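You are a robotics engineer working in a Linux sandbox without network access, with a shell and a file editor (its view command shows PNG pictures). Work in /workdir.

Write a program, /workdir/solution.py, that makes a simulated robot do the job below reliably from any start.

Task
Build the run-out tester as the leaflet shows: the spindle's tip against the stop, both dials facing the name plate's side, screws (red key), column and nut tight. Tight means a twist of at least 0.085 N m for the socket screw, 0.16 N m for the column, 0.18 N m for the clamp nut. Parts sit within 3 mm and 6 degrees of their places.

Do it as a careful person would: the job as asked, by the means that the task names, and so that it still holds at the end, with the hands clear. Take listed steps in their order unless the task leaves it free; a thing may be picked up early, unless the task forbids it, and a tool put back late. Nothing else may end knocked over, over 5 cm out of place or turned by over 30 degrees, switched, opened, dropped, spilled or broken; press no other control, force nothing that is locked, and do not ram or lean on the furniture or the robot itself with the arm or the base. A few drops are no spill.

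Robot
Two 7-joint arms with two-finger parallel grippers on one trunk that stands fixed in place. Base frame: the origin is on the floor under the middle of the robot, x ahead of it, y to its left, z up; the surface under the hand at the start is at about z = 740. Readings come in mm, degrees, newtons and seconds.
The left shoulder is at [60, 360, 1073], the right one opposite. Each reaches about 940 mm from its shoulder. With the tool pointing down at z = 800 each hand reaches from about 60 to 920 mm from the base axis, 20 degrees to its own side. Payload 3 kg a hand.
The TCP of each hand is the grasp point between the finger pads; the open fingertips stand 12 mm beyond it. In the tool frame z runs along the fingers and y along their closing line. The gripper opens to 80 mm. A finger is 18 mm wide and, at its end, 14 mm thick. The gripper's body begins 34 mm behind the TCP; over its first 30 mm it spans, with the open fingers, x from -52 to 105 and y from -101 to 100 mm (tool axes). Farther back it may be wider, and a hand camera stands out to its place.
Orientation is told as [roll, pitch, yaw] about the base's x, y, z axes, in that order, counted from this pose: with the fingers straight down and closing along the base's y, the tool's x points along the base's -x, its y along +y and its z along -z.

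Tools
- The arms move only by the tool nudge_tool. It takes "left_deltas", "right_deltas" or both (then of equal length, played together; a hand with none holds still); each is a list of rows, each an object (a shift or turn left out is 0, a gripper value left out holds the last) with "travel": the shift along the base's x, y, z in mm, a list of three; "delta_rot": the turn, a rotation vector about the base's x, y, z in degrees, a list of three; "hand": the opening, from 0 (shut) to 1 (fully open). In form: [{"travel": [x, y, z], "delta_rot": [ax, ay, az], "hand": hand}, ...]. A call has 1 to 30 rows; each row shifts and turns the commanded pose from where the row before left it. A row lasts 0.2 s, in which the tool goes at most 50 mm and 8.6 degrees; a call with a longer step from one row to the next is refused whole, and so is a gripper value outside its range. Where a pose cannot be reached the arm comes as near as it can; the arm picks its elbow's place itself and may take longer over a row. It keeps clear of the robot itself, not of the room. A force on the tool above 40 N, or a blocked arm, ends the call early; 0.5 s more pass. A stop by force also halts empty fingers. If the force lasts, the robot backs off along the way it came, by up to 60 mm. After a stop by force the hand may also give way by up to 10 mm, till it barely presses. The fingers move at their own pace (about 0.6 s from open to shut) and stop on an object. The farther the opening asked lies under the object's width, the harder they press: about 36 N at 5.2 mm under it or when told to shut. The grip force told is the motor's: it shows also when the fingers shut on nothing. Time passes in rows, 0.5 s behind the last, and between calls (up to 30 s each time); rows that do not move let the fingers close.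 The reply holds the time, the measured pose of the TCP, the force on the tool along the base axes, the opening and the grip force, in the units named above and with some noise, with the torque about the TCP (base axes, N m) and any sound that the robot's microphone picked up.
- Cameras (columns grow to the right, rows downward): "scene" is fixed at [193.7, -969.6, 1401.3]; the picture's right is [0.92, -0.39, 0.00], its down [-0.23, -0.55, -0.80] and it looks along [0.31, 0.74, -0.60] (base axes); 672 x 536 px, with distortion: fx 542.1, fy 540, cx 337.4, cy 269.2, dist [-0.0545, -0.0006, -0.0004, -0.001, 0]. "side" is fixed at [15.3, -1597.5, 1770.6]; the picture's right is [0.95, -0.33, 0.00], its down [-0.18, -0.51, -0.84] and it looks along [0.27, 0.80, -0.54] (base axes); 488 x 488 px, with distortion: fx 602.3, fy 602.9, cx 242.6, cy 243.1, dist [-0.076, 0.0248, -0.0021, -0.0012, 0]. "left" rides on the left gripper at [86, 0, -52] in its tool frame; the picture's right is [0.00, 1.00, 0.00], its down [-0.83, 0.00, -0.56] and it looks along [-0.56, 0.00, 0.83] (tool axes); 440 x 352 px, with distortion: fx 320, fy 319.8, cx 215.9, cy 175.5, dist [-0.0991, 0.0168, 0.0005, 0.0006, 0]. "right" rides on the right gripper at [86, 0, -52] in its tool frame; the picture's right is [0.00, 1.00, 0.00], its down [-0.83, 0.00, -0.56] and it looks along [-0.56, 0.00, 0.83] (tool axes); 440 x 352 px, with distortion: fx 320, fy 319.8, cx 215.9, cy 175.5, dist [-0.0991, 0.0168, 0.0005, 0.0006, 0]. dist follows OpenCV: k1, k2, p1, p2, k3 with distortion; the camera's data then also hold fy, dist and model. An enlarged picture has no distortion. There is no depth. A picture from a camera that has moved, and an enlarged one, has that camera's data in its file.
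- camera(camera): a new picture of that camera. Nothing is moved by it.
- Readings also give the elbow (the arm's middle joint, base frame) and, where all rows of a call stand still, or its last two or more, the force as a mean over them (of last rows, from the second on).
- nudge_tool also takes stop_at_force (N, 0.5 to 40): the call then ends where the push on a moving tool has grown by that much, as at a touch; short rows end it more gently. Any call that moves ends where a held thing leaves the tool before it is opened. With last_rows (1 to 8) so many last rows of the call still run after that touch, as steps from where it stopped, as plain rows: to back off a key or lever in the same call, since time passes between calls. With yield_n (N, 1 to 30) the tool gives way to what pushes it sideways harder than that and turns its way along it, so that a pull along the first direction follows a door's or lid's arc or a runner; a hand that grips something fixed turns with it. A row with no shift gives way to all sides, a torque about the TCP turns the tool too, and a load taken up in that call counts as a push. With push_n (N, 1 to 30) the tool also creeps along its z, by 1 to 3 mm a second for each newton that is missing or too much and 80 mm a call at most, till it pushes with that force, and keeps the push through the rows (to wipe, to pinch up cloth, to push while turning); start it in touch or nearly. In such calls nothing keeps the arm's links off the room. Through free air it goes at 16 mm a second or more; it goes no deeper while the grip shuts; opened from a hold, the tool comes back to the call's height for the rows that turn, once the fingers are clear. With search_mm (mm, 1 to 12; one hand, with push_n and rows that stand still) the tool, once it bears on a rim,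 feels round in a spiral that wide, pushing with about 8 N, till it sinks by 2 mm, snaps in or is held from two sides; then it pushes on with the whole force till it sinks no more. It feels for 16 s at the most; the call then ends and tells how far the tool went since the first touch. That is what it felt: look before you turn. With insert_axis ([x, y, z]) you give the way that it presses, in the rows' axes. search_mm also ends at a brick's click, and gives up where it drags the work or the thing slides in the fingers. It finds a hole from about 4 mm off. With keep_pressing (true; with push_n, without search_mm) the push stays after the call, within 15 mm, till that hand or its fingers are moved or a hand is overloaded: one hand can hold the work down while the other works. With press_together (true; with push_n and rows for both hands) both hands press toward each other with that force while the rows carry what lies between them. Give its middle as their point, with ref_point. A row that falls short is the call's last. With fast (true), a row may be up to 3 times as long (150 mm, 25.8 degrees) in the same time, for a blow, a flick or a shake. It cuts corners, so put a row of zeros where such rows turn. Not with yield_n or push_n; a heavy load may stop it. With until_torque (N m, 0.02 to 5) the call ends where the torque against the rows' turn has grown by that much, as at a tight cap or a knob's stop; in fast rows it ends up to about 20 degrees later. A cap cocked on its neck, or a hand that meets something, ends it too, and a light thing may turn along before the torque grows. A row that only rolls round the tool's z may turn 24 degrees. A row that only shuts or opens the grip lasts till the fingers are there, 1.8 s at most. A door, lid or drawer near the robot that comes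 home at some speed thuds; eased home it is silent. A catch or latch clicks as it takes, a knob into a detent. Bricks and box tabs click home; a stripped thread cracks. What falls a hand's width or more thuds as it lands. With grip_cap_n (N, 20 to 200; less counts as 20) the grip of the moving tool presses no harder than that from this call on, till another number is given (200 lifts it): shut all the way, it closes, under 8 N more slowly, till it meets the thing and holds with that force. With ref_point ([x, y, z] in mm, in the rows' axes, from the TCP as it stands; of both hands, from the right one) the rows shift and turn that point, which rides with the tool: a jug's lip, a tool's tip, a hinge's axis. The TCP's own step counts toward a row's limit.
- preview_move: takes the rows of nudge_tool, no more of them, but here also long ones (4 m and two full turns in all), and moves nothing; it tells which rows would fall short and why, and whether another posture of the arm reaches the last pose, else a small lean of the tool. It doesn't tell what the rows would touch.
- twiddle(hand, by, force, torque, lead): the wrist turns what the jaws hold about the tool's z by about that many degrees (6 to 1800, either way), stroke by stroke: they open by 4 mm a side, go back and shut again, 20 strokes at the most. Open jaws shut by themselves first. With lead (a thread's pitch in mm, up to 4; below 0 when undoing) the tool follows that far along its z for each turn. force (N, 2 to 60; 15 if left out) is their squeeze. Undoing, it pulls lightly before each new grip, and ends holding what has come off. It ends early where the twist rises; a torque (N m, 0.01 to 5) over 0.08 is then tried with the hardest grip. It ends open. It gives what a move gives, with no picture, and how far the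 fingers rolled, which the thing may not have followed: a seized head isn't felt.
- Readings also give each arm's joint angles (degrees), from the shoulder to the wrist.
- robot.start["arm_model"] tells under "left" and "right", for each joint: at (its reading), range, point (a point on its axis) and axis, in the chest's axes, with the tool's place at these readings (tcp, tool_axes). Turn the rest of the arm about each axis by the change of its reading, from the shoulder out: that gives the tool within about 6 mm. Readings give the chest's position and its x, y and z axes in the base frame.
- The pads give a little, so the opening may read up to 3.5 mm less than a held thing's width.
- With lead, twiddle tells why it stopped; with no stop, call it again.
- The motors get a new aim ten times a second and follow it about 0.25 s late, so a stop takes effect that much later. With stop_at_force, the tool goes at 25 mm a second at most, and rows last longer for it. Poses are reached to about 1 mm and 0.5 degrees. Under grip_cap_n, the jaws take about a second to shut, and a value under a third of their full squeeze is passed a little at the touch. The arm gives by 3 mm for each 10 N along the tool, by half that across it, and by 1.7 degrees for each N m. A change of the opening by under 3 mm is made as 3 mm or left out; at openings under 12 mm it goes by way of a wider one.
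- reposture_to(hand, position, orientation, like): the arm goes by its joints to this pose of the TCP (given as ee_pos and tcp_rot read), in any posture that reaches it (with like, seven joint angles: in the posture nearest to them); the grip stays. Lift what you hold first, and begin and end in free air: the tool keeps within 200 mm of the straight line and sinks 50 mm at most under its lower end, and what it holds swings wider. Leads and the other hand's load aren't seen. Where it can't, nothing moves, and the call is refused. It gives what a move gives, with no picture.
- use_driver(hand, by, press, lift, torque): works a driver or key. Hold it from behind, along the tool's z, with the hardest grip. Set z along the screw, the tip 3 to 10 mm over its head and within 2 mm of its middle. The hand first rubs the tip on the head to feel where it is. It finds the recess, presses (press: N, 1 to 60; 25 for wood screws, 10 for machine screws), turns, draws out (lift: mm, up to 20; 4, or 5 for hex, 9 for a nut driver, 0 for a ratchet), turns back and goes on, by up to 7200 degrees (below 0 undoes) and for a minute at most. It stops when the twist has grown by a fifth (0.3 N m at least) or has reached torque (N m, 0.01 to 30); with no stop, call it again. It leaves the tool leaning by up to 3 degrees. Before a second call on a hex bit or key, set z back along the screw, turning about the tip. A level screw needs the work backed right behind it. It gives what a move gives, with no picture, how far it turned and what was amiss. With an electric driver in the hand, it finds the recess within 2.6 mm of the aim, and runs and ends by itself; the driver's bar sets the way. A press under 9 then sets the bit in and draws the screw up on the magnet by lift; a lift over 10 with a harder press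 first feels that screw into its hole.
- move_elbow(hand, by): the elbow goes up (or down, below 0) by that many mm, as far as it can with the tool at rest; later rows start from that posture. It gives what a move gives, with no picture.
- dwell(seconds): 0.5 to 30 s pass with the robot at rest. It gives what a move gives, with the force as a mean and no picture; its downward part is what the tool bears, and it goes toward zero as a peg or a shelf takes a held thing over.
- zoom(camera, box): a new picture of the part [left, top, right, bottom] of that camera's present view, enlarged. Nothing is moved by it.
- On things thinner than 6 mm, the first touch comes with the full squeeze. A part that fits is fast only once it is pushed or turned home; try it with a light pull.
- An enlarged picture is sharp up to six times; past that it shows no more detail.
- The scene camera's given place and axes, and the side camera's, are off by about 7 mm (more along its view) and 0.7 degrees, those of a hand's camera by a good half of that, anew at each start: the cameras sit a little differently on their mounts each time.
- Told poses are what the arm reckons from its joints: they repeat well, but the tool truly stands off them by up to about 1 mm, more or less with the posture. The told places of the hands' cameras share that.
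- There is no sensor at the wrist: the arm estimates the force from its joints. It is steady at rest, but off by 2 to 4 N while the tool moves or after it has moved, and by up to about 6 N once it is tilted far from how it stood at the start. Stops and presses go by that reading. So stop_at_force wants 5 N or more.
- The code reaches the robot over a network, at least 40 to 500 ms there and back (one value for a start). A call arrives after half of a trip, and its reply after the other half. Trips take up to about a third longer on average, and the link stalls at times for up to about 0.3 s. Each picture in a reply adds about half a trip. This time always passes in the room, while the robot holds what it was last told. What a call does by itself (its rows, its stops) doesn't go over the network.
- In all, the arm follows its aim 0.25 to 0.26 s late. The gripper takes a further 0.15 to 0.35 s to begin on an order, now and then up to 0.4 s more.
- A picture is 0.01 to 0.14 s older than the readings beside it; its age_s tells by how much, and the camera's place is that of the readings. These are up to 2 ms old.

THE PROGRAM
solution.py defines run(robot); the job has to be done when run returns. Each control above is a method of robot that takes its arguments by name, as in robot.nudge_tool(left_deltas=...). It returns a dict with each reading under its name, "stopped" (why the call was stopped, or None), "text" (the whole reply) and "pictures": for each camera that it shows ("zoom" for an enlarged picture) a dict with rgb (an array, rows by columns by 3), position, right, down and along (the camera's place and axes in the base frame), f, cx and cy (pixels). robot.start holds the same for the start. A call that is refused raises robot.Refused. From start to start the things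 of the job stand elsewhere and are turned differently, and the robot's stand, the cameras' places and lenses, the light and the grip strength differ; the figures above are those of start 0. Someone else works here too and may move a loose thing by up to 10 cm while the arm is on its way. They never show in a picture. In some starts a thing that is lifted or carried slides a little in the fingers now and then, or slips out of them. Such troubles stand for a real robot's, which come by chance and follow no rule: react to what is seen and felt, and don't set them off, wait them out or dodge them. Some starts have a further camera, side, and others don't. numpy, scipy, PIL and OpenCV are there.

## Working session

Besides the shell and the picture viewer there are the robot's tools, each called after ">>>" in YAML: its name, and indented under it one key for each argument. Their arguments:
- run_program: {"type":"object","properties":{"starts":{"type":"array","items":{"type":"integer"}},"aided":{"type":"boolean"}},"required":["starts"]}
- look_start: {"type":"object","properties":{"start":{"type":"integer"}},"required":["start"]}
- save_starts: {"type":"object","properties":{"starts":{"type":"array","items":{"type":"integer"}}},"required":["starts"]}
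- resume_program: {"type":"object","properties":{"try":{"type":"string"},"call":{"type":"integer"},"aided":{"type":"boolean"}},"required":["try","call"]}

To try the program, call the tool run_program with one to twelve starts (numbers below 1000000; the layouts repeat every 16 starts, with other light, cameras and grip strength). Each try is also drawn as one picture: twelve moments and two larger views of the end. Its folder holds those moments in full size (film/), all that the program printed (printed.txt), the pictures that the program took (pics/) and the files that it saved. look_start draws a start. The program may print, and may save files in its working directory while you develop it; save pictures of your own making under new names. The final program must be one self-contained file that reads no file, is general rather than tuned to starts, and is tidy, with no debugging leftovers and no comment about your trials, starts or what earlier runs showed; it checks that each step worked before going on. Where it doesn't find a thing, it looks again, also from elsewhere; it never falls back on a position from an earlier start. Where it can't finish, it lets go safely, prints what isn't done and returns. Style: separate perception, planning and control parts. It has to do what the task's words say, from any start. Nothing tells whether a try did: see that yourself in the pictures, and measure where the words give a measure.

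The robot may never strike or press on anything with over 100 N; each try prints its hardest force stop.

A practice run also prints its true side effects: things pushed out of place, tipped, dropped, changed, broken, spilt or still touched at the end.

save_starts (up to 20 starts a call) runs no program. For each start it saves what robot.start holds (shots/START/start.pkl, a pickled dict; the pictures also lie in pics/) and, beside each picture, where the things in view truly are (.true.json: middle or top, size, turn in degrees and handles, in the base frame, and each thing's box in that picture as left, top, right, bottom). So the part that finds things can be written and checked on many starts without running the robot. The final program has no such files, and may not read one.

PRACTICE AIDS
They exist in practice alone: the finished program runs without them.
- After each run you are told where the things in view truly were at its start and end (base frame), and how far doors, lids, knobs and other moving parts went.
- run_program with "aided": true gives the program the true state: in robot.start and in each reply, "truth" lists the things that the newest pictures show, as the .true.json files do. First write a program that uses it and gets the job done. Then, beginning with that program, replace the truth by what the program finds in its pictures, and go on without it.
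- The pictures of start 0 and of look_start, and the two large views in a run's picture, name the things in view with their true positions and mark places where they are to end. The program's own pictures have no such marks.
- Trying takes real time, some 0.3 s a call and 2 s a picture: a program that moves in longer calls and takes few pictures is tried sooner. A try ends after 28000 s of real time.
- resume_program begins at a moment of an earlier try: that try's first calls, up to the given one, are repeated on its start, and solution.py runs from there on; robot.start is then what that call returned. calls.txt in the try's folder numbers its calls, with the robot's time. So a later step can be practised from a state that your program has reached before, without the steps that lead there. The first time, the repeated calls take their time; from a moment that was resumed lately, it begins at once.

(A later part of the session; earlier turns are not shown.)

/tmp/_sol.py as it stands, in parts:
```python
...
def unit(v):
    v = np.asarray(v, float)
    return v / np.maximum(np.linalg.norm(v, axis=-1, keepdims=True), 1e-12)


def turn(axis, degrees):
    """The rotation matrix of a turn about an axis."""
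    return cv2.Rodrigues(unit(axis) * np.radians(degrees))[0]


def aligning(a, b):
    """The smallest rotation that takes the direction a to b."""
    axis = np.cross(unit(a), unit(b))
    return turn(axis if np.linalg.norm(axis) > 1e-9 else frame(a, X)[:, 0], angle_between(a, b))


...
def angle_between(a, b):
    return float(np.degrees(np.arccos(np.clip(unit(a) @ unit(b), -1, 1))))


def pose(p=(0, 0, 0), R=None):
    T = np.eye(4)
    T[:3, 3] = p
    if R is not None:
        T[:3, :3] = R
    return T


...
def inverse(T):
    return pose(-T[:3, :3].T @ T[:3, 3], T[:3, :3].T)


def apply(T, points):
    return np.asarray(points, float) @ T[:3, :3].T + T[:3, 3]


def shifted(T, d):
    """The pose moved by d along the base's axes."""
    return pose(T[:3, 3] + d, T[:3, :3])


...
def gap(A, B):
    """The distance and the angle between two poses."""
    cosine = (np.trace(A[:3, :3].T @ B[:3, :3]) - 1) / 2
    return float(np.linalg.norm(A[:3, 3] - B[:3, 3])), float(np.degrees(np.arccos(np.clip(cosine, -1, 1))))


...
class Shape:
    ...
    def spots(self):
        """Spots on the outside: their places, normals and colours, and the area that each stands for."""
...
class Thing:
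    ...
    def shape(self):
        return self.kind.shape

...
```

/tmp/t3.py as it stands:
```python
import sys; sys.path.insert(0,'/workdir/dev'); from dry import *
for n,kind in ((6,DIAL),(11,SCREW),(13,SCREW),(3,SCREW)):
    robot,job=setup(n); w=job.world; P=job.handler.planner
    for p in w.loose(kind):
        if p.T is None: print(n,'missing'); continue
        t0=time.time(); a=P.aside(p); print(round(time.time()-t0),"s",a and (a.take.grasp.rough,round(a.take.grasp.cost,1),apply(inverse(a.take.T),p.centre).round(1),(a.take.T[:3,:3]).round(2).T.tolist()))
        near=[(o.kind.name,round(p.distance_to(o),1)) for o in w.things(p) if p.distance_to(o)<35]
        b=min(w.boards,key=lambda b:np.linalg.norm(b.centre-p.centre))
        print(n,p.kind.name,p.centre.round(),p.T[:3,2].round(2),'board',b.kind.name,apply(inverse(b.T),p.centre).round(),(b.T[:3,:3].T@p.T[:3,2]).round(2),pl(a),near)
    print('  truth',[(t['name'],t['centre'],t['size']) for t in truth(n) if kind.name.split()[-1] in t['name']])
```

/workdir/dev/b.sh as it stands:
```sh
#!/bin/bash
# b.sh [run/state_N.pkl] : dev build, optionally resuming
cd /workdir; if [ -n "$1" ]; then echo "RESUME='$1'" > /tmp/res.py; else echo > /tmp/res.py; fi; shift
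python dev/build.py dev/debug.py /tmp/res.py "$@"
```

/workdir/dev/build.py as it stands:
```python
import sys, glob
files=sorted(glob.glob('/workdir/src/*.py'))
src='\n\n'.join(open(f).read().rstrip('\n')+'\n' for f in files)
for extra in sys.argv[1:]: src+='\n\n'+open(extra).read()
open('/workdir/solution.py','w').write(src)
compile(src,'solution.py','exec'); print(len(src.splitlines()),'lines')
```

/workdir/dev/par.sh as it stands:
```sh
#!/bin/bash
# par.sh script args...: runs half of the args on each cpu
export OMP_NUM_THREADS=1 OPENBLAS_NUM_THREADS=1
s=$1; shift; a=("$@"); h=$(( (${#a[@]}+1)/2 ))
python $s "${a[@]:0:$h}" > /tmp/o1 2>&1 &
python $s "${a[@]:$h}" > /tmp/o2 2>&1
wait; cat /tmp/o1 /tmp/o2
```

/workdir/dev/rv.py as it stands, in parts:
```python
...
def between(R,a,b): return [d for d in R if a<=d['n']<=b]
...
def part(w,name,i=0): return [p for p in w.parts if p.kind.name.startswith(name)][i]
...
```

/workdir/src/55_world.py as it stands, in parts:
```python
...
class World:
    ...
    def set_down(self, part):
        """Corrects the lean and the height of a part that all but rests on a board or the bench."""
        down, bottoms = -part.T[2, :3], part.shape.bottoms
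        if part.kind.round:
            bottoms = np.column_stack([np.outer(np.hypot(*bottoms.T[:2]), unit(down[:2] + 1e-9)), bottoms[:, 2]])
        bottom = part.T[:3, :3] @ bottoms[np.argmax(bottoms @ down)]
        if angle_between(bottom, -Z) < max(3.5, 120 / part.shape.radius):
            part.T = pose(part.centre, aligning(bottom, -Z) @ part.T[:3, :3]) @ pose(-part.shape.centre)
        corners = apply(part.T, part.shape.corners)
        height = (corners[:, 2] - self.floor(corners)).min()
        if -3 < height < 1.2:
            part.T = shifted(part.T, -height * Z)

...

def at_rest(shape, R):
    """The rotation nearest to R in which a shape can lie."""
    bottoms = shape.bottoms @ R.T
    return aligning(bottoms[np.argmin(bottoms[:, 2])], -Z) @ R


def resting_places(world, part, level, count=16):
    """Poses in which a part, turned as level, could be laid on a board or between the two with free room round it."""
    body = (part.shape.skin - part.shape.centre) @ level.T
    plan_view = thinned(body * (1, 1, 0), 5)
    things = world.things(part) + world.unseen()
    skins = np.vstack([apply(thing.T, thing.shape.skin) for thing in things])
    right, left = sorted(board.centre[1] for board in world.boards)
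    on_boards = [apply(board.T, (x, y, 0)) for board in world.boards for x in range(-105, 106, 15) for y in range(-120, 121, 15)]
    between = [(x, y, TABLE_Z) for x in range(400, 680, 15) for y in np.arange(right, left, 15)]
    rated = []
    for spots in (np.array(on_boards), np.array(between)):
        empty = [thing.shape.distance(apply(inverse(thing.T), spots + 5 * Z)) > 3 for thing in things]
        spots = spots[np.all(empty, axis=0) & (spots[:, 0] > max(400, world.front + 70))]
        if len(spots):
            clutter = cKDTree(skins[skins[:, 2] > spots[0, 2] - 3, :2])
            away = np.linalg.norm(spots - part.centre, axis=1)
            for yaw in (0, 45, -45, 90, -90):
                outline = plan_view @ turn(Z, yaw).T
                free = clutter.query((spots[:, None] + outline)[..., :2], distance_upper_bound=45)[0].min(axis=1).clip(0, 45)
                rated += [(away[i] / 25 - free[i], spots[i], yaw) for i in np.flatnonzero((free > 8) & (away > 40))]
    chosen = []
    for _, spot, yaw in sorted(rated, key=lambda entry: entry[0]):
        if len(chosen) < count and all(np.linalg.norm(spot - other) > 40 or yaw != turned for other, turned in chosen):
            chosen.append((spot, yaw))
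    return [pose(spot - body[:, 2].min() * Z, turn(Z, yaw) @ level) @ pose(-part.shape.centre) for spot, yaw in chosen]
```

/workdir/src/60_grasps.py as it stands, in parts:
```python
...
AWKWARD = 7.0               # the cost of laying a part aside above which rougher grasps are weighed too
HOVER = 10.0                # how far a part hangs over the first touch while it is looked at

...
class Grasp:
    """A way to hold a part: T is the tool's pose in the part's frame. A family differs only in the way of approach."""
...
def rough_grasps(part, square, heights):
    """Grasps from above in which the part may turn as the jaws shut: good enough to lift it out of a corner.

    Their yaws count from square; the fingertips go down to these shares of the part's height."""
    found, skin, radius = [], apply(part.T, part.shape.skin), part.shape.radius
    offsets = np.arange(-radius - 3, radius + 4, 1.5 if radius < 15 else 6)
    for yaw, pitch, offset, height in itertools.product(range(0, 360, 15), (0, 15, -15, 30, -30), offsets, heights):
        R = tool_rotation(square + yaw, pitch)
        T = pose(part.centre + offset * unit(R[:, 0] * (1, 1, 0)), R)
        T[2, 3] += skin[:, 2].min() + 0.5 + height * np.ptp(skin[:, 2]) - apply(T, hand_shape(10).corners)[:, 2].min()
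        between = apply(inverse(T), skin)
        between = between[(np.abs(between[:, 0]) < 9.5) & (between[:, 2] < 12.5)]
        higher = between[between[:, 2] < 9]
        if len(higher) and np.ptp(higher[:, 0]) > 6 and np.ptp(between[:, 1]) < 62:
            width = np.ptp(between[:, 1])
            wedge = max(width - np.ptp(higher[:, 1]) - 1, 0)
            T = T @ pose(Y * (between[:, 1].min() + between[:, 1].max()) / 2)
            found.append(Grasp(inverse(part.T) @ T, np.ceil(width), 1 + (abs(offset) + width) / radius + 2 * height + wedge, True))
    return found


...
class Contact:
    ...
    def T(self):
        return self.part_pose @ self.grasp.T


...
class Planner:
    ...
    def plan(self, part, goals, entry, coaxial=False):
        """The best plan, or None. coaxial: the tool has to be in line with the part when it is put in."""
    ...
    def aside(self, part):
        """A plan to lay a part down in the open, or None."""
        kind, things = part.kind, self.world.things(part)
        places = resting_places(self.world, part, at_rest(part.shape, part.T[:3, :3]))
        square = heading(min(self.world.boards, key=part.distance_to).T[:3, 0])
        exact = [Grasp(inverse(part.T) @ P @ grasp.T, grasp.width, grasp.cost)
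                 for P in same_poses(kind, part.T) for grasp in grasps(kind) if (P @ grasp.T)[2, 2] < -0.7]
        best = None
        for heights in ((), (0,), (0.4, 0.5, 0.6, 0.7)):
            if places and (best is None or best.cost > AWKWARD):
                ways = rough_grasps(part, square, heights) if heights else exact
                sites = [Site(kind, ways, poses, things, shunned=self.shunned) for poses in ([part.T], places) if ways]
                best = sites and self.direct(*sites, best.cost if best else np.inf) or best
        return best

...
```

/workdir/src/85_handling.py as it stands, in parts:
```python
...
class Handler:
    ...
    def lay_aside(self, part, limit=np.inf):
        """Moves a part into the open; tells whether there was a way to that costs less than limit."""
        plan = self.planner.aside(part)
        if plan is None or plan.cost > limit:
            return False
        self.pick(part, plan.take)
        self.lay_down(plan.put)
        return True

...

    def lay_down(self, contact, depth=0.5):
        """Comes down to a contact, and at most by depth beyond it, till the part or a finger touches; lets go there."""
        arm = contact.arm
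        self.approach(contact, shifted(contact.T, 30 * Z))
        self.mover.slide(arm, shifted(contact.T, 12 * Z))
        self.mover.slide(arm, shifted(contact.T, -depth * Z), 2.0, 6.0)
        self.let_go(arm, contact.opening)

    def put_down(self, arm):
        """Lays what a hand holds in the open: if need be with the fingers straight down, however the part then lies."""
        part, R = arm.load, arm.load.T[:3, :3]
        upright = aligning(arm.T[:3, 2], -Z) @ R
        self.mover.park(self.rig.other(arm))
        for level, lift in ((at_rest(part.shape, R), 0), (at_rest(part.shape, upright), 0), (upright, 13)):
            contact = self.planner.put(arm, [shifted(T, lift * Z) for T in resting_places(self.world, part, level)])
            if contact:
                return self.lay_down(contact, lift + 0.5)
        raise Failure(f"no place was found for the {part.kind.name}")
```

```bash
cd /workdir && python - <<'E'
import sys; sys.path.insert(0,'dev'); from edit import sub
sub('src/55_world.py',
('''        down, bottoms = -part.T[2, :3], part.shape.bottoms
        if part.kind.round:
            bottoms = np.column_stack([np.outer(np.hypot(*bottoms.T[:2]), unit(down[:2] + 1e-9)), bottoms[:, 2]])
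        bottom = part.T[:3, :3] @ bottoms[np.argmax(bottoms @ down)]
        if angle_between(bottom, -Z) < max(3.5, 120 / part.shape.radius):
            part.T = pose(part.centre, aligning(bottom, -Z) @ part.T[:3, :3]) @ pose(-part.shape.centre)
''','''        level = pose(part.centre, at_rest(part.kind, part.T[:3, :3])) @ pose(-part.shape.centre)
        if gap(level, part.T)[1] < max(3.5, 120 / part.shape.radius):
            part.T = level
'''),
('''def at_rest(shape, R):
    """The rotation nearest to R in which a shape can lie."""
    bottoms = shape.bottoms @ R.T
    return aligning(bottoms[np.argmin(bottoms[:, 2])], -Z) @ R
''','''def at_rest(kind, R):
    """The rotation nearest to R in which a part can lie."""
    down, bottoms = -R[2], kind.shape.bottoms
    if kind.round:
        bottoms = np.column_stack([np.outer(np.hypot(*bottoms.T[:2]), unit(down[:2] + 1e-9)), bottoms[:, 2]])
    return aligning(R @ bottoms[np.argmax(bottoms @ down)], -Z) @ R
'''),
('''def resting_places(world, part, level, count=16):
    """Poses in which a part, turned as level, could be laid on a board or between the two with free room round it."""''',
'''def resting_places(world, part, level, lift, count=20):
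    """Poses of a part, turned as level, so far over spots on a board or between the two that have free room round them."""'''),
('pose(spot - body[:, 2].min() * Z, turn(Z, yaw) @ level)','pose(spot + (lift - body[:, 2].min()) * Z, turn(Z, yaw) @ level)'))
sub('src/60_grasps.py',('resting_places(self.world, part, at_rest(part.shape, part.T[:3, :3]))','resting_places(self.world, part, at_rest(kind, part.T[:3, :3]), LIFT)'),
('HOVER = 10.0 ','LIFT = 2.0                  # a part that is laid down is planned that far over the floor, and then felt down\nHOVER = 10.0 '),
('''        between = between[(np.abs(between[:, 0]) < 9.5) & (between[:, 2] < 12.5)]
        higher = between[between[:, 2] < 9]
        if len(higher) and np.ptp(higher[:, 0]) > 6 and np.ptp(between[:, 1]) < 62:
            width = np.ptp(between[:, 1])
            wedge = max(width - np.ptp(higher[:, 1]) - 1, 0)
''','''        between = between[(np.abs(between[:, 0]) < 9.5) & (between[:, 2] < 12.5)]
        inner = between[(np.abs(between[:, 0]) < 7.5) & (between[:, 2] < 9.5)]
        if len(inner) and np.ptp(inner[:, 0]) > 4 and np.ptp(between[:, 1]) < 62:
            width = np.ptp(between[:, 1])
            wedge = np.clip(width - np.ptp(inner[:, 1]) - 1, 0, 4)
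'''),
('1 + (abs(offset) + width) / radius + 2 * height + wedge','1 + (2 * abs(offset) + width) / radius + 2 * height + wedge'))
sub('src/85_handling.py',
('''    def lay_down(self, contact, depth=0.5):
        """Comes down to a contact, and at most by depth beyond it, till the part or a finger touches; lets go there."""''',
'''    def lay_down(self, contact, lift):
        """Comes down to a contact that is lift over the floor, and on till the part or a finger touches; lets go there."""'''),
('shifted(contact.T, -depth * Z), 2.0, 6.0)','shifted(contact.T, -(lift + 0.5) * Z), 2.0, 6.0)'),
('self.lay_down(plan.put)','self.lay_down(plan.put, LIFT)'),
('((at_rest(part.shape, R), 0), (at_rest(part.shape, upright), 0), (upright, 13))','((at_rest(part.kind, R), LIFT), (at_rest(part.kind, upright), LIFT), (upright, 13))'),
('[shifted(T, lift * Z) for T in resting_places(self.world, part, level)]','resting_places(self.world, part, level, lift)'),
('self.lay_down(contact, lift + 0.5)','self.lay_down(contact, lift)'))
E
grep -n "at_rest\|resting_places" src/*.py | cut -c1-120; python /tmp/t3.py
```

```text
src/55_world.py:70:        level = pose(part.centre, at_rest(part.kind, part.T[:3, :3])) @ pose(-part.shape.centre)
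src/55_world.py:143:def at_rest(kind, R):
src/55_world.py:151:def resting_places(world, part, level, lift, count=20):
src/60_grasps.py:255:        places = resting_places(self.world, part, at_rest(kind, part.T[:3, :3]), LIFT)
src/85_handling.py:150:        for level, lift in ((at_rest(part.kind, R), LIFT), (at_rest(part.kind, upright), LIFT), (
src/85_handling.py:151:            contact = self.planner.put(arm, resting_places(self.world, part, level, lift))
2 s (False, 1.4, array([12.8,  0. , 17.6]), [[-0.9, -0.42, 0.08], [-0.37, 0.85, 0.37], [-0.22, 0.31, -0.92]])
6 dial [ 359. -254.  761.] [0.89 0.21 0.4 ] board gauge board [ -62. -155.   11.] [-0.2  0.9  0.4] 4.7 r w41 o48 lean22 c1.9 | r w41 o53 lean30 c0.6 [('gauge board', 0.9), ('gauge arm', 0.7)]
3 s (True, np.float64(3.4), array([ 3.1, 23.4, 21.5]), [[-1.0, -0.01, -0.0], [-0.01, 1.0, 0.0], [-0.0, -0.0, -1.0]])
6 dial [ 686. -302.  756.] [-0.08 -0.97  0.22] board gauge board [ -9. 172.   6.] [ 0.97 -0.09  0.22] 5.1 r w47 o59 lean0 c0.0 | r w47 o59 lean0 c0.0 [('gauge board', 4.8), ('leaflet', 12.1)]
  truth [('dial indicator', [686.0, -302.0, 756.0], [42.0, 18.0, 96.0]), ('dial indicator', [359.0, -254.0, 760.0], [42.0, 18.0, 96.0])]
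0 s (False, 0.8, array([-7.7, -0. , 10.1]), [[0.99, -0.1, -0.13], [-0.1, -1.0, 0.0], [-0.13, 0.01, -0.99]])
11 socket screw [371. 384. 754.] [ 0.99 -0.1   0.13] board vee board [-27. -38.   4.] [0.12 0.98 0.13] 2.2 l w10 o22 lean7 c1.0 | l w10 o22 lean7 c0.1 [('vee board', 0.2), ('vee block', 15.2)]
2 s (True, np.float64(3.9), array([ 3.2,  0.5, 10.8]), [[-0.97, -0.02, 0.26], [-0.02, 1.0, -0.0], [-0.26, -0.0, -0.97]])
11 socket screw [455. 422. 754.] [-0.33 -0.94  0.13] board vee board [-64.  47.   5.] [ 0.93 -0.34  0.13] 6.6 l w23 o35 lean15 c0.6 | l w23 o35 lean15 c0.1 [('vee board', 0.3)]
  truth [('socket screw', [455.0, 422.0, 754.0], [10.0, 10.0, 22.0])]
2 s (True, np.float64(4.5), array([10.4, -4.4,  8.5]), [[-0.99, -0.16, -0.0], [-0.16, 0.99, 0.0], [-0.0, -0.0, -1.0]])
13 socket screw [468. 408. 754.] [0.5  0.85 0.13] board vee board [-88.  46.   4.] [-0.9   0.42  0.13] 7.5 l w14 o26 lean0 c0.8 | l w14 o26 lean0 c0.0 [('vee board', 0.1), ('vee block', 15.2), ('vee block', 21.2)]
1 s (True, np.float64(3.7), array([-4.6,  0.2,  8.3]), [[0.1, 1.0, 0.0], [1.0, -0.1, 0.0], [-0.0, -0.0, -1.0]])
13 socket screw [518. 457. 744.] [-0.99 -0.07  0.13] board vee board [-142.   92.   -6.] [ 0.17 -0.98  0.13] 6.0 l w23 o35 lean0 c0.4 | l w23 o35 lean0 c0.0 [('vee board', 0.8)]
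  truth [('socket screw', [517.0, 457.0, 744.0], [10.0, 10.0, 22.0]), ('socket screw', [467.0, 409.0, 754.0], [10.0, 10.0, 22.0])]
1 s (False, 0.6, array([-8., -0.,  8.]), [[-0.46, -0.88, 0.13], [-0.88, 0.47, 0.0], [-0.06, -0.12, -0.99]])
3 socket screw [489. 290. 754.] [-0.46 -0.88  0.13] board vee board [-26.  70.   4.] [ 0.9  -0.42  0.13] 2.3 l w10 o17 lean8 c1.3 | l w10 o22 lean8 c0.0 [('vee board', 0.6), ('vee block', 20.9), ('spindle', 34.2)]
2 s (True, np.float64(2.8), array([-0.1, -0.8,  8.3]), [[-1.0, 0.05, -0.0], [0.05, 1.0, -0.0], [-0.0, 0.0, -1.0]])
3 socket screw [421. 352. 754.] [0.65 0.75 0.13] board vee board [-84.  -2.   5.] [-0.78  0.61  0.13] 5.1 l w22 o34 lean0 c0.9 | l w22 o34 lean0 c0.0 [('vee board', 0.3)]
  truth [('socket screw', [421.0, 352.0, 754.0], [10.0, 10.0, 22.0]), ('socket screw', [489.0, 291.0, 754.0], [10.0, 10.0, 22.0])]
```

```bash
cd /workdir
C=10.5 timeout 570 dev/par.sh dev/dry.py $(seq 0 15) | cut -c1-190
```

```text
== layout 0
   plan clamp nut tilt0 8s None
   aside clamp nut 2s 1.5 r w32 o44 lean30 c0.8 | r w32 o44 lean30 c0.5
   steady 2s left 120.0 right lean62 c0.1 camz-0.9
   sim 1281s calls 617 pics 91 repost 111 cpu 57
== layout 1
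   plan socket screw tilt82 6s None
   aside socket screw 1s 4.0 l w10 o22 lean8 c2.0 | l w10 o22 lean8 c0.0
   steady 4s right 112.5 left lean82 c0.4 camz1.0
   sim 1247s calls 607 pics 91 repost 104 cpu 47
== layout 2
   plan socket screw tilt82 1s None
   aside socket screw 1s 4.6 l w23 o35 lean0 c0.2 | l w23 o35 lean0 c0.0 rough
   steady 2s right 97.5 left lean62 c0.2 camz-0.9
   sim 1317s calls 652 pics 91 repost 120 cpu 42
== layout 3
   plan socket screw tilt82 1s None
   aside socket screw 2s 5.1 l w22 o34 lean0 c0.9 | l w22 o34 lean0 c0.0 rough
   plan clamp nut tilt0 8s None
   aside clamp nut 2s 1.5 r w32 o44 lean30 c0.8 | r w32 o44 lean30 c0.5
   steady 3s left 112.5 right lean62 c0.2 camz-0.9
   sim 1295s calls 641 pics 93 repost 115 cpu 87
== layout 4
   plan socket screw tilt82 1s None
   aside socket screw 4s 11.3 l w23 o35 lean15 c2.3 | l w23 o35 lean15 c0.2 rough
   steady 4s right 120.0 left lean82 c0.4 camz1.0
   sim 1238s calls 606 pics 91 repost 104 cpu 50
== layout 5
   plan socket screw tilt82 5s None
   aside socket screw 1s 4.4 l w10 o14 lean7 c2.6 | l w10 o22 lean7 c0.0
   plan clamp nut tilt34 4s None
   aside clamp nut 5s 3.0 r w32 o44 lean22 c2.0 | r w32 o44 lean21 c0.4
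   steady 4s left 112.5 right lean82 c0.4 camz1.0
   sim 1268s calls 633 pics 93 repost 112 cpu 69
== layout 6
   plan socket screw tilt82 5s 13.0 l w10 o22 lean37 c1.1 | l w10 o22 lean45 c9.8
   aside socket screw 0s 2.1 l w10 o22 lean22 c0.7 | l w10 o22 lean22 c0.3
   steady 2s right 112.5 left lean62 c0.5 camz-0.9
   plan dial tilt77 0s None
   aside dial 3s 5.1 r w47 o59 lean0 c0.0 | r w47 o59 lean0 c0.0 rough
   sim 1247s calls 607 pics 93 repost 97 cpu 51
== layout 7
   plan socket screw tilt82 1s None
   aside socket screw 1s 4.4 l w23 o35 lean0 c0.0 | l w23 o35 lean0 c0.0 rough
   steady 3s left 120.0 right lean62 c0.9 camz-0.9
   sim 1208s calls 614 pics 91 repost 100 cpu 42
== layout 8
   plan socket screw tilt82 1s None
   aside socket screw 2s 5.1 l w21 o33 lean0 c0.9 | l w21 o33 lean0 c0.1 rough
   plan socket screw tilt82 4s None
   aside socket screw 1s 4.7 l w10 o22 lean38 c1.7 | l w10 o22 lean38 c0.9
   aside dial 3s 3.0 r w41 o53 lean6 c1.4 | r w41 o53 lean30 c0.6
   steady 2s left 112.5 right lean62 c0.1 camz-0.9
   plan dial tilt90 3s 10.5 r w41 o53 lean30 c1.6 | l w18 o30 lean0 c0.0 HO lean60
   sim 1323s calls 652 pics 97 repost 115 cpu 43
== layout 9
   plan socket screw tilt82 1s None
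   aside socket screw 1s 3.6 l w16 o28 lean0 c0.0 | l w16 o28 lean0 c0.1 rough
   steady 4s right 112.5 left lean82 c0.5 camz1.0
   sim 1229s calls 606 pics 91 repost 101 cpu 48
== layout 10
   plan socket screw tilt82 6s 11.0 r w6 o18 lean7 c0.2 | l w10 o22 lean15 c0.6 HO lean52
   aside socket screw 1s 3.4 r w10 o22 lean8 c0.1 | r w10 o22 lean8 c0.0
   aside dial 4s 5.5 r w3 o15 lean0 c0.1 | r w3 o15 lean37 c1.1 rough
   plan column tilt95 3s None
   aside column 4s 5.3 r w10 o22 lean15 c0.2 | r w10 o22 lean15 c0.1 rough
   plan clamp nut tilt0 5s None
   aside clamp nut 3s 1.2 r w32 o44 lean15 c0.9 | r w32 o44 lean15 c0.1
   steady 3s right 112.5 left lean62 c0.7 camz-0.9
   sim 1360s calls 665 pics 97 repost 123 cpu 69
== layout 11
   plan vee block tilt90 3s 11.7 l w53 o65 lean30 c1.7 | r w30 o42 lean30 c1.9 HO lean52
   aside vee block 0s 3.3 l w30 o42 lean30 c1.0 | l w30 o42 lean30 c0.6
   plan socket screw tilt82 6s 10.9 l w6 o18 lean7 c1.7 | r w10 o22 lean15 c0.4 HO lean52
   plan socket screw tilt82 1s None
   aside socket screw 2s 6.6 l w23 o35 lean15 c0.6 | l w23 o35 lean15 c0.1 rough
   steady 3s right 112.5 left lean62 c0.3 camz-0.9
   plan dial tilt90 3s None
   aside dial 1s 6.0 r w41 o53 lean0 c1.8 | r w41 o53 lean0 c1.0
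   sim 1346s calls 667 pics 93 repost 119 cpu 74
== layout 12
   plan socket screw tilt82 7s 15.3 l w10 o17 lean22 c2.7 | l w10 o22 lean60 c11.1
   aside socket screw 2s 2.7 l w10 o17 lean7 c0.9 | l w10 o22 lean7 c0.0
   steady 4s right 112.5 left lean82 c0.4 camz1.0
   sim 1274s calls 624 pics 91 repost 104 cpu 84
== layout 13
   plan socket screw tilt82 1s None
   aside socket screw 2s 6.2 l w23 o35 lean0 c0.8 | l w23 o35 lean0 c0.0 rough
   plan socket screw tilt82 0s None
   aside socket screw 1s 6.0 l w23 o35 lean0 c0.4 | l w23 o35 lean0 c0.0 rough
   steady 5s right 112.5 left lean82 c0.5 camz1.0
   plan dial tilt90 1s None
   aside dial 1s 4.3 r w48 o60 lean0 c0.0 | r w48 o60 lean0 c0.0 rough
   sim 1306s calls 648 pics 95 repost 114 cpu 52
== layout 14
   plan socket screw tilt82 1s None
   aside socket screw 5s 13.3 l w22 o34 lean15 c0.4 | l w22 o34 lean15 c0.1 rough
   steady 4s right 112.5 left lean82 c0.8 camz1.0
   sim 1247s calls 613 pics 91 repost 101 cpu 57
== layout 15
   steady 3s right 112.5 left lean62 c0.2 camz-0.9
   sim 1205s calls 581 pics 89 repost 95 cpu 41
```

```bash
cd /workdir && python - <<'E'
import sys; sys.path.insert(0,'dev'); from edit import sub
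sub('src/60_grasps.py',
('''            found.append(Grasp(inverse(part.T) @ T, np.ceil(width), 1 + (2 * abs(offset) + width) / radius + 2 * height + wedge, True))
''','''            lever = np.linalg.norm((T[:3, 3] - bulk)[:2])
            found.append(Grasp(inverse(part.T) @ T, np.ceil(width), 1 + (3 * lever + width) / radius + 2 * height + wedge, True))
'''),
('''    offsets = np.arange(-radius - 3, radius + 4, 1.5 if radius < 15 else 6)
''','''    bulk = apply(part.T, part.shape.spots[0].mean(0))
    offsets = np.arange(-radius - 3, radius + 4, 1.5 if radius < 15 else 6)
'''))
E
C=10.5 timeout 570 dev/par.sh dev/dry.py 10 13 | cut -c1-190; dev/b.sh ""
```

```text
== layout 10
   plan socket screw tilt82 7s 11.0 r w6 o18 lean7 c0.2 | l w10 o22 lean15 c0.6 HO lean52
   aside socket screw 1s 3.4 r w10 o22 lean8 c0.1 | r w10 o22 lean8 c0.0
   aside dial 5s 6.2 r w41 o53 lean15 c0.8 | r w41 o53 lean24 c0.4 rough
   plan column tilt95 3s None
   aside column 5s 6.2 r w10 o22 lean15 c0.2 | r w10 o22 lean15 c0.1 rough
   plan clamp nut tilt0 6s None
   aside clamp nut 4s 1.2 r w32 o44 lean15 c0.9 | r w32 o44 lean15 c0.1
   steady 3s right 112.5 left lean62 c0.7 camz-0.9
   sim 1353s calls 663 pics 97 repost 125 cpu 85
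== layout 13
   plan socket screw tilt82 1s None
   aside socket screw 2s 6.5 l w23 o35 lean0 c0.8 | l w23 o35 lean0 c0.0 rough
   plan socket screw tilt82 0s None
   aside socket screw 1s 6.7 l w23 o35 lean15 c0.7 | l w23 o35 lean15 c0.2 rough
   steady 4s right 112.5 left lean82 c0.5 camz1.0
   plan dial tilt90 1s None
   aside dial 1s 4.7 r w48 o60 lean0 c0.0 | r w48 o60 lean0 c0.0 rough
   sim 1307s calls 649 pics 95 repost 114 cpu 57
3339 lines
```

>>> run_program:
  starts: [70,75,77,72,74,67,69]

```text
start 70: the program ran to its end; ended at 2516 s after 1256 calls; force stops 0; side effects: none; picture: runs/032_start70/film.png
truly, at the start (base frame, mm): tester base middle [561.0, -5.0, 751.0], turned -175.0 degrees; vee block middle [389.0, 191.0, 767.0], turned 57.0 degrees; vee block middle [539.0, 463.0, 767.0], turned 18.0 degrees; end stop middle [542.0, 299.0, 782.0], turned -83.0 degrees; guide rod middle [549.0, 239.0, 800.0], turned -83.0 degrees; test spindle middle [623.0, 334.0, 770.0], turned -174.0 degrees; height sleeve middle [483.0, -406.0, 775.0], turned -61.0 degrees; gauge arm middle [423.0, -260.0, 766.0], turned 180.0 degrees; thrust washer middle [370.0, -134.0, 744.0], turned 105.0 degrees; dial indicator middle [686.0, -302.0, 756.0], turned 105.0 degrees; dial indicator middle [359.0, -254.0, 760.0], turned 114.0 degrees; socket screw middle [574.0, 392.0, 754.0], turned 134.0 degrees; socket screw middle [470.0, 326.0, 754.0], turned -163.0 degrees; column middle [563.0, -435.0, 761.0], turned -122.0 degrees; clamp nut middle [386.0, -385.0, 760.0], turned -22.0 degrees; gauge board middle [515.0, -313.0, 768.0], turned -89.0 degrees
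truly, at the end (base frame, mm): tester base middle [561.0, -5.0, 751.0], turned -175.0 degrees; vee block middle [520.0, 25.0, 774.0], turned -175.0 degrees; vee block middle [608.0, 33.0, 774.0], turned -175.0 degrees; end stop middle [631.0, 23.0, 774.0], turned 97.0 degrees; guide rod middle [568.0, -19.0, 798.0], turned -152.0 degrees; test spindle middle [556.0, 16.0, 790.0], turned 95.0 degrees; height sleeve middle [571.0, -52.0, 799.0], turned 34.0 degrees; gauge arm middle [568.0, -20.0, 830.0], turned -175.0 degrees; thrust washer middle [571.0, -53.0, 840.0], turned 124.0 degrees; dial indicator middle [536.0, -133.0, 756.0], turned -159.0 degrees; dial indicator middle [587.0, 20.0, 842.0], turned -175.0 degrees; socket screw middle [606.0, 50.0, 762.0], turned 73.0 degrees; socket screw middle [518.0, 42.0, 762.0], turned 54.0 degrees; column middle [571.0, -52.0, 803.0], turned -19.0 degrees; clamp nut middle [571.0, -52.0, 854.0], turned -102.0 degrees
Could not put in the socket screw: the socket screw was missed.
Could not tighten the socket screw: the key did not go in.
Could not put the key back: the key did not go in.
Could not put in the end stop: the end stop did not go in.
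Could not put in the end stop: the end stop did not go in.
Could not put in the column: the column is not where it was.
Could not put in the dial: the base is not where it was.
Could not put in the dial: the base is not where it was.
Could not put in the dial: the dial is not where it was.
Could not put in the dial: the dial is not where it was.
Could not put in the dial: the dial is not where it was.
Could not put in the dial: the dial is not where it was.
Could not put in the dial: the base is not where it was.
Could not put in the dial: the base is not where it was.
Not done: put in the dial; check the finished tester.

start 75: the program ran to its end; ended at 2603 s after 853 calls; force stops 0; side effects: none; picture: runs/032_start75/film.png
truly, at the start (base frame, mm): tester base middle [444.0, 46.0, 751.0], turned -163.0 degrees; vee block middle [261.0, 524.0, 747.0], turned -32.0 degrees; vee block middle [396.0, 515.0, 762.0], turned 175.0 degrees; end stop middle [434.0, 333.0, 782.0], turned -89.0 degrees; guide rod middle [435.0, 273.0, 800.0], turned -89.0 degrees; test spindle middle [519.0, 359.0, 770.0], turned 43.0 degrees; height sleeve middle [486.0, -388.0, 754.0], turned -1.0 degrees; gauge arm middle [314.0, -164.0, 766.0], turned 179.0 degrees; thrust washer middle [508.0, -97.0, 754.0], turned 103.0 degrees; dial indicator middle [478.0, -297.0, 759.0], turned 177.0 degrees; dial indicator middle [257.0, -389.0, 749.0], turned -113.0 degrees; socket screw middle [455.0, 422.0, 754.0], turned 131.0 degrees; socket screw middle [370.0, 384.0, 754.0], turned 114.0 degrees; column middle [391.0, -332.0, 761.0], turned 20.0 degrees; clamp nut middle [368.0, -270.0, 760.0], turned 158.0 degrees; red tee key middle [320.0, 271.0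, 806.0], turned -89.0 degrees
truly, at the end (base frame, mm): tester base middle [444.0, 46.0, 751.0], turned -163.0 degrees; vee block middle [483.0, 92.0, 774.0], turned -163.0 degrees; vee block middle [399.0, 66.0, 774.0], turned -163.0 degrees; end stop middle [434.0, 332.0, 782.0], turned -89.0 degrees; guide rod middle [435.0, 271.0, 800.0], turned -89.0 degrees; test spindle middle [519.0, 358.0, 770.0], turned 1.0 degrees; height sleeve middle [486.0, -388.0, 754.0], turned -1.0 degrees; gauge arm middle [314.0, -164.0, 766.0], turned 179.0 degrees; thrust washer middle [508.0, -97.0, 754.0], turned 103.0 degrees; dial indicator middle [478.0, -297.0, 759.0], turned 177.0 degrees; dial indicator middle [257.0, -389.0, 749.0], turned -113.0 degrees; column middle [391.0, -332.0, 761.0], turned 20.0 degrees; clamp nut middle [368.0, -270.0, 760.0], turned 158.0 degrees; red tee key middle [642.0, -5.0, 750.0], turned 30.0 degrees; navy work t-shirt middle [692.0, 148.0, 782.0], its own corners (two of the hem, then the upper outer ends) [[598.0, 143.0, 743.0], [703.0, 172.0, 741.0], [615.0, 14.0, 747.0], [621.0, 212.0, 741.0]], the middle of its top edge [803.0, 120.0, 745.0], 12% lying open; run-out tester leaflet middle [768.0, -233.0, 873.0], turned -74.0 degrees
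Could not tighten the socket screw: the key has slipped out.
Could not tighten the socket screw: the key was missed.
Could not tighten the socket screw: the key was missed.
Could not tighten the socket screw: the key was missed.
Could not tighten the socket screw: a socket screw did not get tight.
Could not tighten the socket screw: reposture_to was refused: it found no way there; nothing moved.
ABORTED

start 77: the program ran to its end; ended at 2602 s after 908 calls; force stops 0; side effects: none; picture: runs/032_start77/film.png
truly, at the start (base frame, mm): tester base middle [457.0, 20.0, 751.0], turned -14.0 degrees; vee block middle [479.0, 357.0, 767.0], turned 167.0 degrees; vee block middle [387.0, 460.0, 767.0], turned -147.0 degrees; end stop middle [435.0, 297.0, 782.0], turned -95.0 degrees; guide rod middle [429.0, 238.0, 800.0], turned -95.0 degrees; test spindle middle [522.0, 314.0, 770.0], turned 33.0 degrees; height sleeve middle [471.0, -198.0, 775.0], turned -26.0 degrees; gauge arm middle [340.0, -206.0, 766.0], turned 176.0 degrees; thrust washer middle [445.0, -422.0, 744.0], turned 79.0 degrees; dial indicator middle [621.0, -309.0, 749.0], turned 171.0 degrees; dial indicator middle [475.0, -352.0, 759.0], turned 17.0 degrees; socket screw middle [517.0, 457.0, 744.0], turned -83.0 degrees; socket screw middle [467.0, 409.0, 754.0], turned 179.0 degrees; column middle [530.0, -481.0, 751.0], turned 93.0 degrees; clamp nut middle [330.0, -376.0, 760.0], turned -23.0 degrees; red tee key middle [315.0, 249.0, 806.0], turned -95.0 degrees
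truly, at the end (base frame, mm): tester base middle [457.0, 20.0, 751.0], turned -14.0 degrees; vee block middle [487.0, -21.0, 774.0], turned -14.0 degrees; vee block middle [401.0, -1.0, 774.0], turned -14.0 degrees; end stop middle [435.0, 297.0, 782.0], turned -95.0 degrees; guide rod middle [429.0, 238.0, 800.0], turned -95.0 degrees; test spindle middle [522.0, 314.0, 770.0], turned 46.0 degrees; height sleeve middle [471.0, -198.0, 775.0], turned -26.0 degrees; gauge arm middle [340.0, -206.0, 766.0], turned 176.0 degrees; thrust washer middle [445.0, -422.0, 744.0], turned 79.0 degrees; dial indicator middle [621.0, -309.0, 749.0], turned 171.0 degrees; dial indicator middle [475.0, -352.0, 759.0], turned 17.0 degrees; socket screw middle [482.0, -39.0, 762.0], turned 158.0 degrees; socket screw middle [397.0, -18.0, 762.0], turned -139.0 degrees; column middle [530.0, -481.0, 751.0], turned 93.0 degrees; clamp nut middle [330.0, -376.0, 760.0], turned -23.0 degrees; gauge board middle [428.0, -266.0, 768.0], turned -94.0 degrees
Could not tighten the socket screw: a socket screw did not get tight.
Could not tighten the socket screw: the right arm did not arrive (stopped (right hand): the held thing left the tool; the commanded pose is now the measured one).
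Could not tighten the socket screw: the key was missed.
Could not put the key back: the key was not found.
Could not put the key back: the key was not found.
ABORTED

start 72: the program ran to its end; ended at 2064 s after 1101 calls; force stops 0; side effects: none; picture: runs/032_start72/film.png
truly, at the start (base frame, mm): tester base middle [527.0, -5.0, 751.0], turned 99.0 degrees; vee block middle [608.0, 386.0, 767.0], turned -1.0 degrees; vee block middle [352.0, 289.0, 765.0], turned 55.0 degrees; end stop middle [541.0, 284.0, 782.0], turned -97.0 degrees; guide rod middle [534.0, 225.0, 800.0], turned -97.0 degrees; test spindle middle [628.0, 299.0, 770.0], turned 35.0 degrees; height sleeve middle [684.0, -331.0, 765.0], turned 112.0 degrees; gauge arm middle [424.0, -226.0, 766.0], turned -179.0 degrees; thrust washer middle [347.0, -364.0, 749.0], turned -56.0 degrees; dial indicator middle [714.0, -276.0, 749.0], turned 35.0 degrees; dial indicator middle [375.0, -236.0, 764.0], turned 82.0 degrees; socket screw middle [506.0, 364.0, 754.0], turned -129.0 degrees; socket screw middle [514.0, 332.0, 754.0], turned -33.0 degrees; column middle [501.0, -350.0, 761.0], turned 143.0 degrees; clamp nut middle [425.0, -360.0, 760.0], turned -90.0 degrees; red tee key middle [420.0, 238.0, 806.0], turned -97.0 degrees
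truly, at the end (base frame, mm): tester base middle [526.0, -5.0, 751.0], turned 99.0 degrees; vee block middle [567.0, -50.0, 774.0], turned 98.0 degrees; vee block middle [554.0, 38.0, 774.0], turned 98.0 degrees; end stop middle [559.0, -74.0, 774.0], turned 179.0 degrees; guide rod middle [513.0, -13.0, 798.0], turned -47.0 degrees; test spindle middle [548.0, 1.0, 790.0], turned -172.0 degrees; height sleeve middle [480.0, -18.0, 799.0], turned 74.0 degrees; gauge arm middle [512.0, -13.0, 830.0], turned 97.0 degrees; thrust washer middle [479.0, -17.0, 840.0], turned -41.0 degrees; dial indicator middle [547.0, 14.0, 842.0], turned 99.0 degrees; dial indicator middle [553.0, -31.0, 842.0], turned 99.0 degrees; socket screw middle [571.0, 40.0, 762.0], turned 8.0 degrees; socket screw middle [584.0, -47.0, 762.0], turned -34.0 degrees; column middle [480.0, -18.0, 803.0], turned 115.0 degrees; clamp nut middle [480.0, -18.0, 854.0], turned -135.0 degrees
Could not put in the column: the column is not where it was.
Could not put in the column: the column is not where it was.
Could not put in the gauge arm: the right arm did not arrive (stopped (right hand): the held thing left the tool; the commanded pose is now the measured one).
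The run-out tester is built.

start 74: the program ran to its end; ended at 2134 s after 802 calls; force stops 0; side effects: none; picture: runs/032_start74/film.png
truly, at the start (base frame, mm): tester base middle [437.0, -49.0, 751.0], turned -146.0 degrees; vee block middle [367.0, 374.0, 767.0], turned -74.0 degrees; vee block middle [578.0, 308.0, 763.0], turned 78.0 degrees; end stop middle [432.0, 248.0, 782.0], turned -87.0 degrees; guide rod middle [435.0, 188.0, 800.0], turned -87.0 degrees; test spindle middle [516.0, 278.0, 770.0], turned 109.0 degrees; height sleeve middle [274.0, -370.0, 775.0], turned -44.0 degrees; gauge arm middle [317.0, -289.0, 766.0], turned 176.0 degrees; thrust washer middle [421.0, -479.0, 754.0], turned 44.0 degrees; dial indicator middle [273.0, -154.0, 749.0], turned 149.0 degrees; dial indicator middle [457.0, -392.0, 764.0], turned 18.0 degrees; socket screw middle [446.0, 387.0, 754.0], turned 31.0 degrees; socket screw middle [350.0, 289.0, 754.0], turned -115.0 degrees; column middle [476.0, -426.0, 761.0], turned 17.0 degrees; clamp nut middle [360.0, -397.0, 760.0], turned -57.0 degrees; run-out tester leaflet middle [737.0, -355.0, 873.0], turned -91.0 degrees
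truly, at the end (base frame, mm): tester base middle [437.0, -48.0, 751.0], turned -146.0 degrees; vee block middle [460.0, 8.0, 774.0], turned -146.0 degrees; vee block middle [387.0, -42.0, 774.0], turned -146.0 degrees; end stop middle [486.0, 11.0, 774.0], turned 128.0 degrees; guide rod middle [450.0, -57.0, 798.0], turned -97.0 degrees; test spindle middle [423.0, -31.0, 790.0], turned -56.0 degrees; height sleeve middle [279.0, -370.0, 775.0], turned -43.0 degrees; gauge arm middle [322.0, -290.0, 766.0], turned 177.0 degrees; thrust washer middle [426.0, -479.0, 754.0], turned 44.0 degrees; dial indicator middle [273.0, -154.0, 749.0], turned 149.0 degrees; dial indicator middle [532.0, -159.0, 749.0], turned 107.0 degrees; socket screw middle [377.0, -27.0, 762.0], turned -172.0 degrees; socket screw middle [450.0, 22.0, 762.0], turned -108.0 degrees; column middle [469.0, -85.0, 804.0], turned -75.0 degrees; clamp nut middle [365.0, -398.0, 760.0], turned -57.0 degrees
Could not put in the socket screw: the left arm did not arrive (stopped (left hand): the held thing left the tool; the commanded pose is now the measured one).
Could not tighten the socket screw: a socket screw did not get tight.
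Could not put in the spindle: the spindle has slipped out.
Could not put in the sleeve: reposture_to was refused: it found no way there; nothing moved.
Could not put in the sleeve: reposture_to was refused: it found no way there; nothing moved.
Could not put in the sleeve: reposture_to was refused: it found no way there; nothing moved.
Could not put in the sleeve: reposture_to was refused: it found no way there; nothing moved.
Could not put in the sleeve: reposture_to was refused: it found no way there; nothing moved.
Could not put in the sleeve: reposture_to was refused: it found no way there; nothing moved.
Not done: put in the sleeve; put in the gauge arm; put in the washer; put in the clamp nut; tighten the clamp nut; put in the dial; put in the dial; check the finished tester.

start 67: the program ran to its end; ended at 2608 s after 1250 calls; force stops 0; side effects: work shirt was pushed out of place; picture: runs/032_start67/film.png
truly, at the start (base frame, mm): tester base middle [383.0, -37.0, 751.0], turned 88.0 degrees; vee block middle [468.0, 422.0, 763.0], turned -154.0 degrees; vee block middle [285.0, 228.0, 767.0], turned -16.0 degrees; end stop middle [442.0, 242.0, 782.0], turned -93.0 degrees; guide rod middle [439.0, 182.0, 800.0], turned -93.0 degrees; test spindle middle [528.0, 263.0, 770.0], turned 40.0 degrees; height sleeve middle [530.0, -156.0, 754.0], turned -176.0 degrees; gauge arm middle [343.0, -288.0, 766.0], turned -175.0 degrees; thrust washer middle [388.0, -371.0, 754.0], turned -95.0 degrees; dial indicator middle [495.0, -267.0, 759.0], turned 51.0 degrees; dial indicator middle [544.0, -444.0, 759.0], turned 41.0 degrees; socket screw middle [421.0, 352.0, 754.0], turned 169.0 degrees; socket screw middle [489.0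, 291.0, 754.0], turned 3.0 degrees; column middle [401.0, -426.0, 761.0], turned -12.0 degrees; clamp nut middle [329.0, -468.0, 760.0], turned 158.0 degrees; run-out tester leaflet middle [731.0, -370.0, 873.0], turned -88.0 degrees
truly, at the end (base frame, mm): tester base middle [383.0, -37.0, 751.0], turned 88.0 degrees; vee block middle [415.0, -88.0, 774.0], turned 88.0 degrees; vee block middle [418.0, 0.0, 774.0], turned 88.0 degrees; end stop middle [442.0, 242.0, 782.0], turned -93.0 degrees; guide rod middle [439.0, 182.0, 800.0], turned -93.0 degrees; test spindle middle [528.0, 263.0, 770.0], turned -3.0 degrees; height sleeve middle [530.0, -156.0, 754.0], turned -176.0 degrees; gauge arm middle [670.0, 206.0, 752.0], turned -85.0 degrees; thrust washer middle [388.0, -371.0, 754.0], turned -95.0 degrees; dial indicator middle [495.0, -267.0, 759.0], turned 51.0 degrees; dial indicator middle [544.0, -444.0, 759.0], turned 41.0 degrees; socket screw middle [436.0, -1.0, 767.0], turned 162.0 degrees; column middle [401.0, -426.0, 761.0], turned -12.0 degrees; clamp nut middle [329.0, -468.0, 760.0], turned 158.0 degrees; navy work t-shirt middle [701.0, 74.0, 772.0], its own corners (two of the hem, then the upper outer ends) [[587.0, 60.0, 745.0], [702.0, 75.0, 742.0], [622.0, -80.0, 752.0], [623.0, 126.0, 741.0]], the middle of its top edge [805.0, 21.0, 743.0], 16% lying open; red tee key middle [511.0, -10.0, 747.0], turned 131.0 degrees
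Could not tighten the socket screw: the key did not go in.
Could not tighten the socket screw: the key did not go in.
Could not tighten the socket screw: the key was missed.
Could not put in the socket screw: reposture_to was refused: it found no way there; nothing moved.
Could not put in the socket screw: reposture_to was refused: it found no way there; nothing moved.
ABORTED

start 69: the program ran to its end; ended at 2314 s after 808 calls; force stops 0; side effects: none; picture: runs/032_start69/film.png
truly, at the start (base frame, mm): tester base middle [425.0, 64.0, 751.0], turned -59.0 degrees; vee block middle [339.0, 422.0, 767.0], turned 3.0 degrees; vee block middle [356.0, 503.0, 767.0], turned -55.0 degrees; end stop middle [471.0, 347.0, 782.0], turned -93.0 degrees; guide rod middle [468.0, 287.0, 800.0], turned -93.0 degrees; test spindle middle [557.0, 367.0, 770.0], turned 39.0 degrees; height sleeve middle [436.0, -410.0, 754.0], turned 4.0 degrees; gauge arm middle [366.0, -178.0, 766.0], turned -180.0 degrees; thrust washer middle [490.0, -106.0, 754.0], turned -95.0 degrees; dial indicator middle [427.0, -274.0, 759.0], turned -21.0 degrees; dial indicator middle [538.0, -350.0, 759.0], turned -155.0 degrees; socket screw middle [524.0, 462.0, 754.0], turned 86.0 degrees; socket screw middle [525.0, 430.0, 754.0], turned 1.0 degrees; column middle [478.0, -311.0, 807.0], turned -90.0 degrees; clamp nut middle [305.0, -379.0, 754.0], turned 123.0 degrees; red tee key middle [353.0, 292.0, 806.0], turned -93.0 degrees
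truly, at the end (base frame, mm): tester base middle [426.0, 64.0, 751.0], turned -59.0 degrees; vee block middle [417.0, 14.0, 774.0], turned -59.0 degrees; vee block middle [371.0, 89.0, 774.0], turned -59.0 degrees; end stop middle [471.0, 346.0, 782.0], turned -93.0 degrees; guide rod middle [468.0, 287.0, 800.0], turned -93.0 degrees; test spindle middle [557.0, 367.0, 770.0], turned -3.0 degrees; height sleeve middle [436.0, -410.0, 754.0], turned 4.0 degrees; gauge arm middle [366.0, -178.0, 766.0], turned -180.0 degrees; dial indicator middle [427.0, -274.0, 759.0], turned -21.0 degrees; dial indicator middle [538.0, -350.0, 759.0], turned -155.0 degrees; column middle [478.0, -311.0, 807.0], turned -90.0 degrees; clamp nut middle [305.0, -379.0, 754.0], turned 123.0 degrees
Could not put the key back: the key did not go in.
Could not put the key back: the key did not go in.
Could not put the key back: the key was missed.
Could not put the key back: the key was missed.
Could not put the key back: the key was missed.
Could not put the key back: the key is not where it was.
Not done: put the key back; put in the guide rod; put in the end stop; put in the spindle; push the spindle against the stop; put in the column; tighten the column; put in the sleeve; put in the gauge arm; put in the washer; put in the clamp nut; tighten the clamp nut; put in the dial; put in the dial; check the finished tester.
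```

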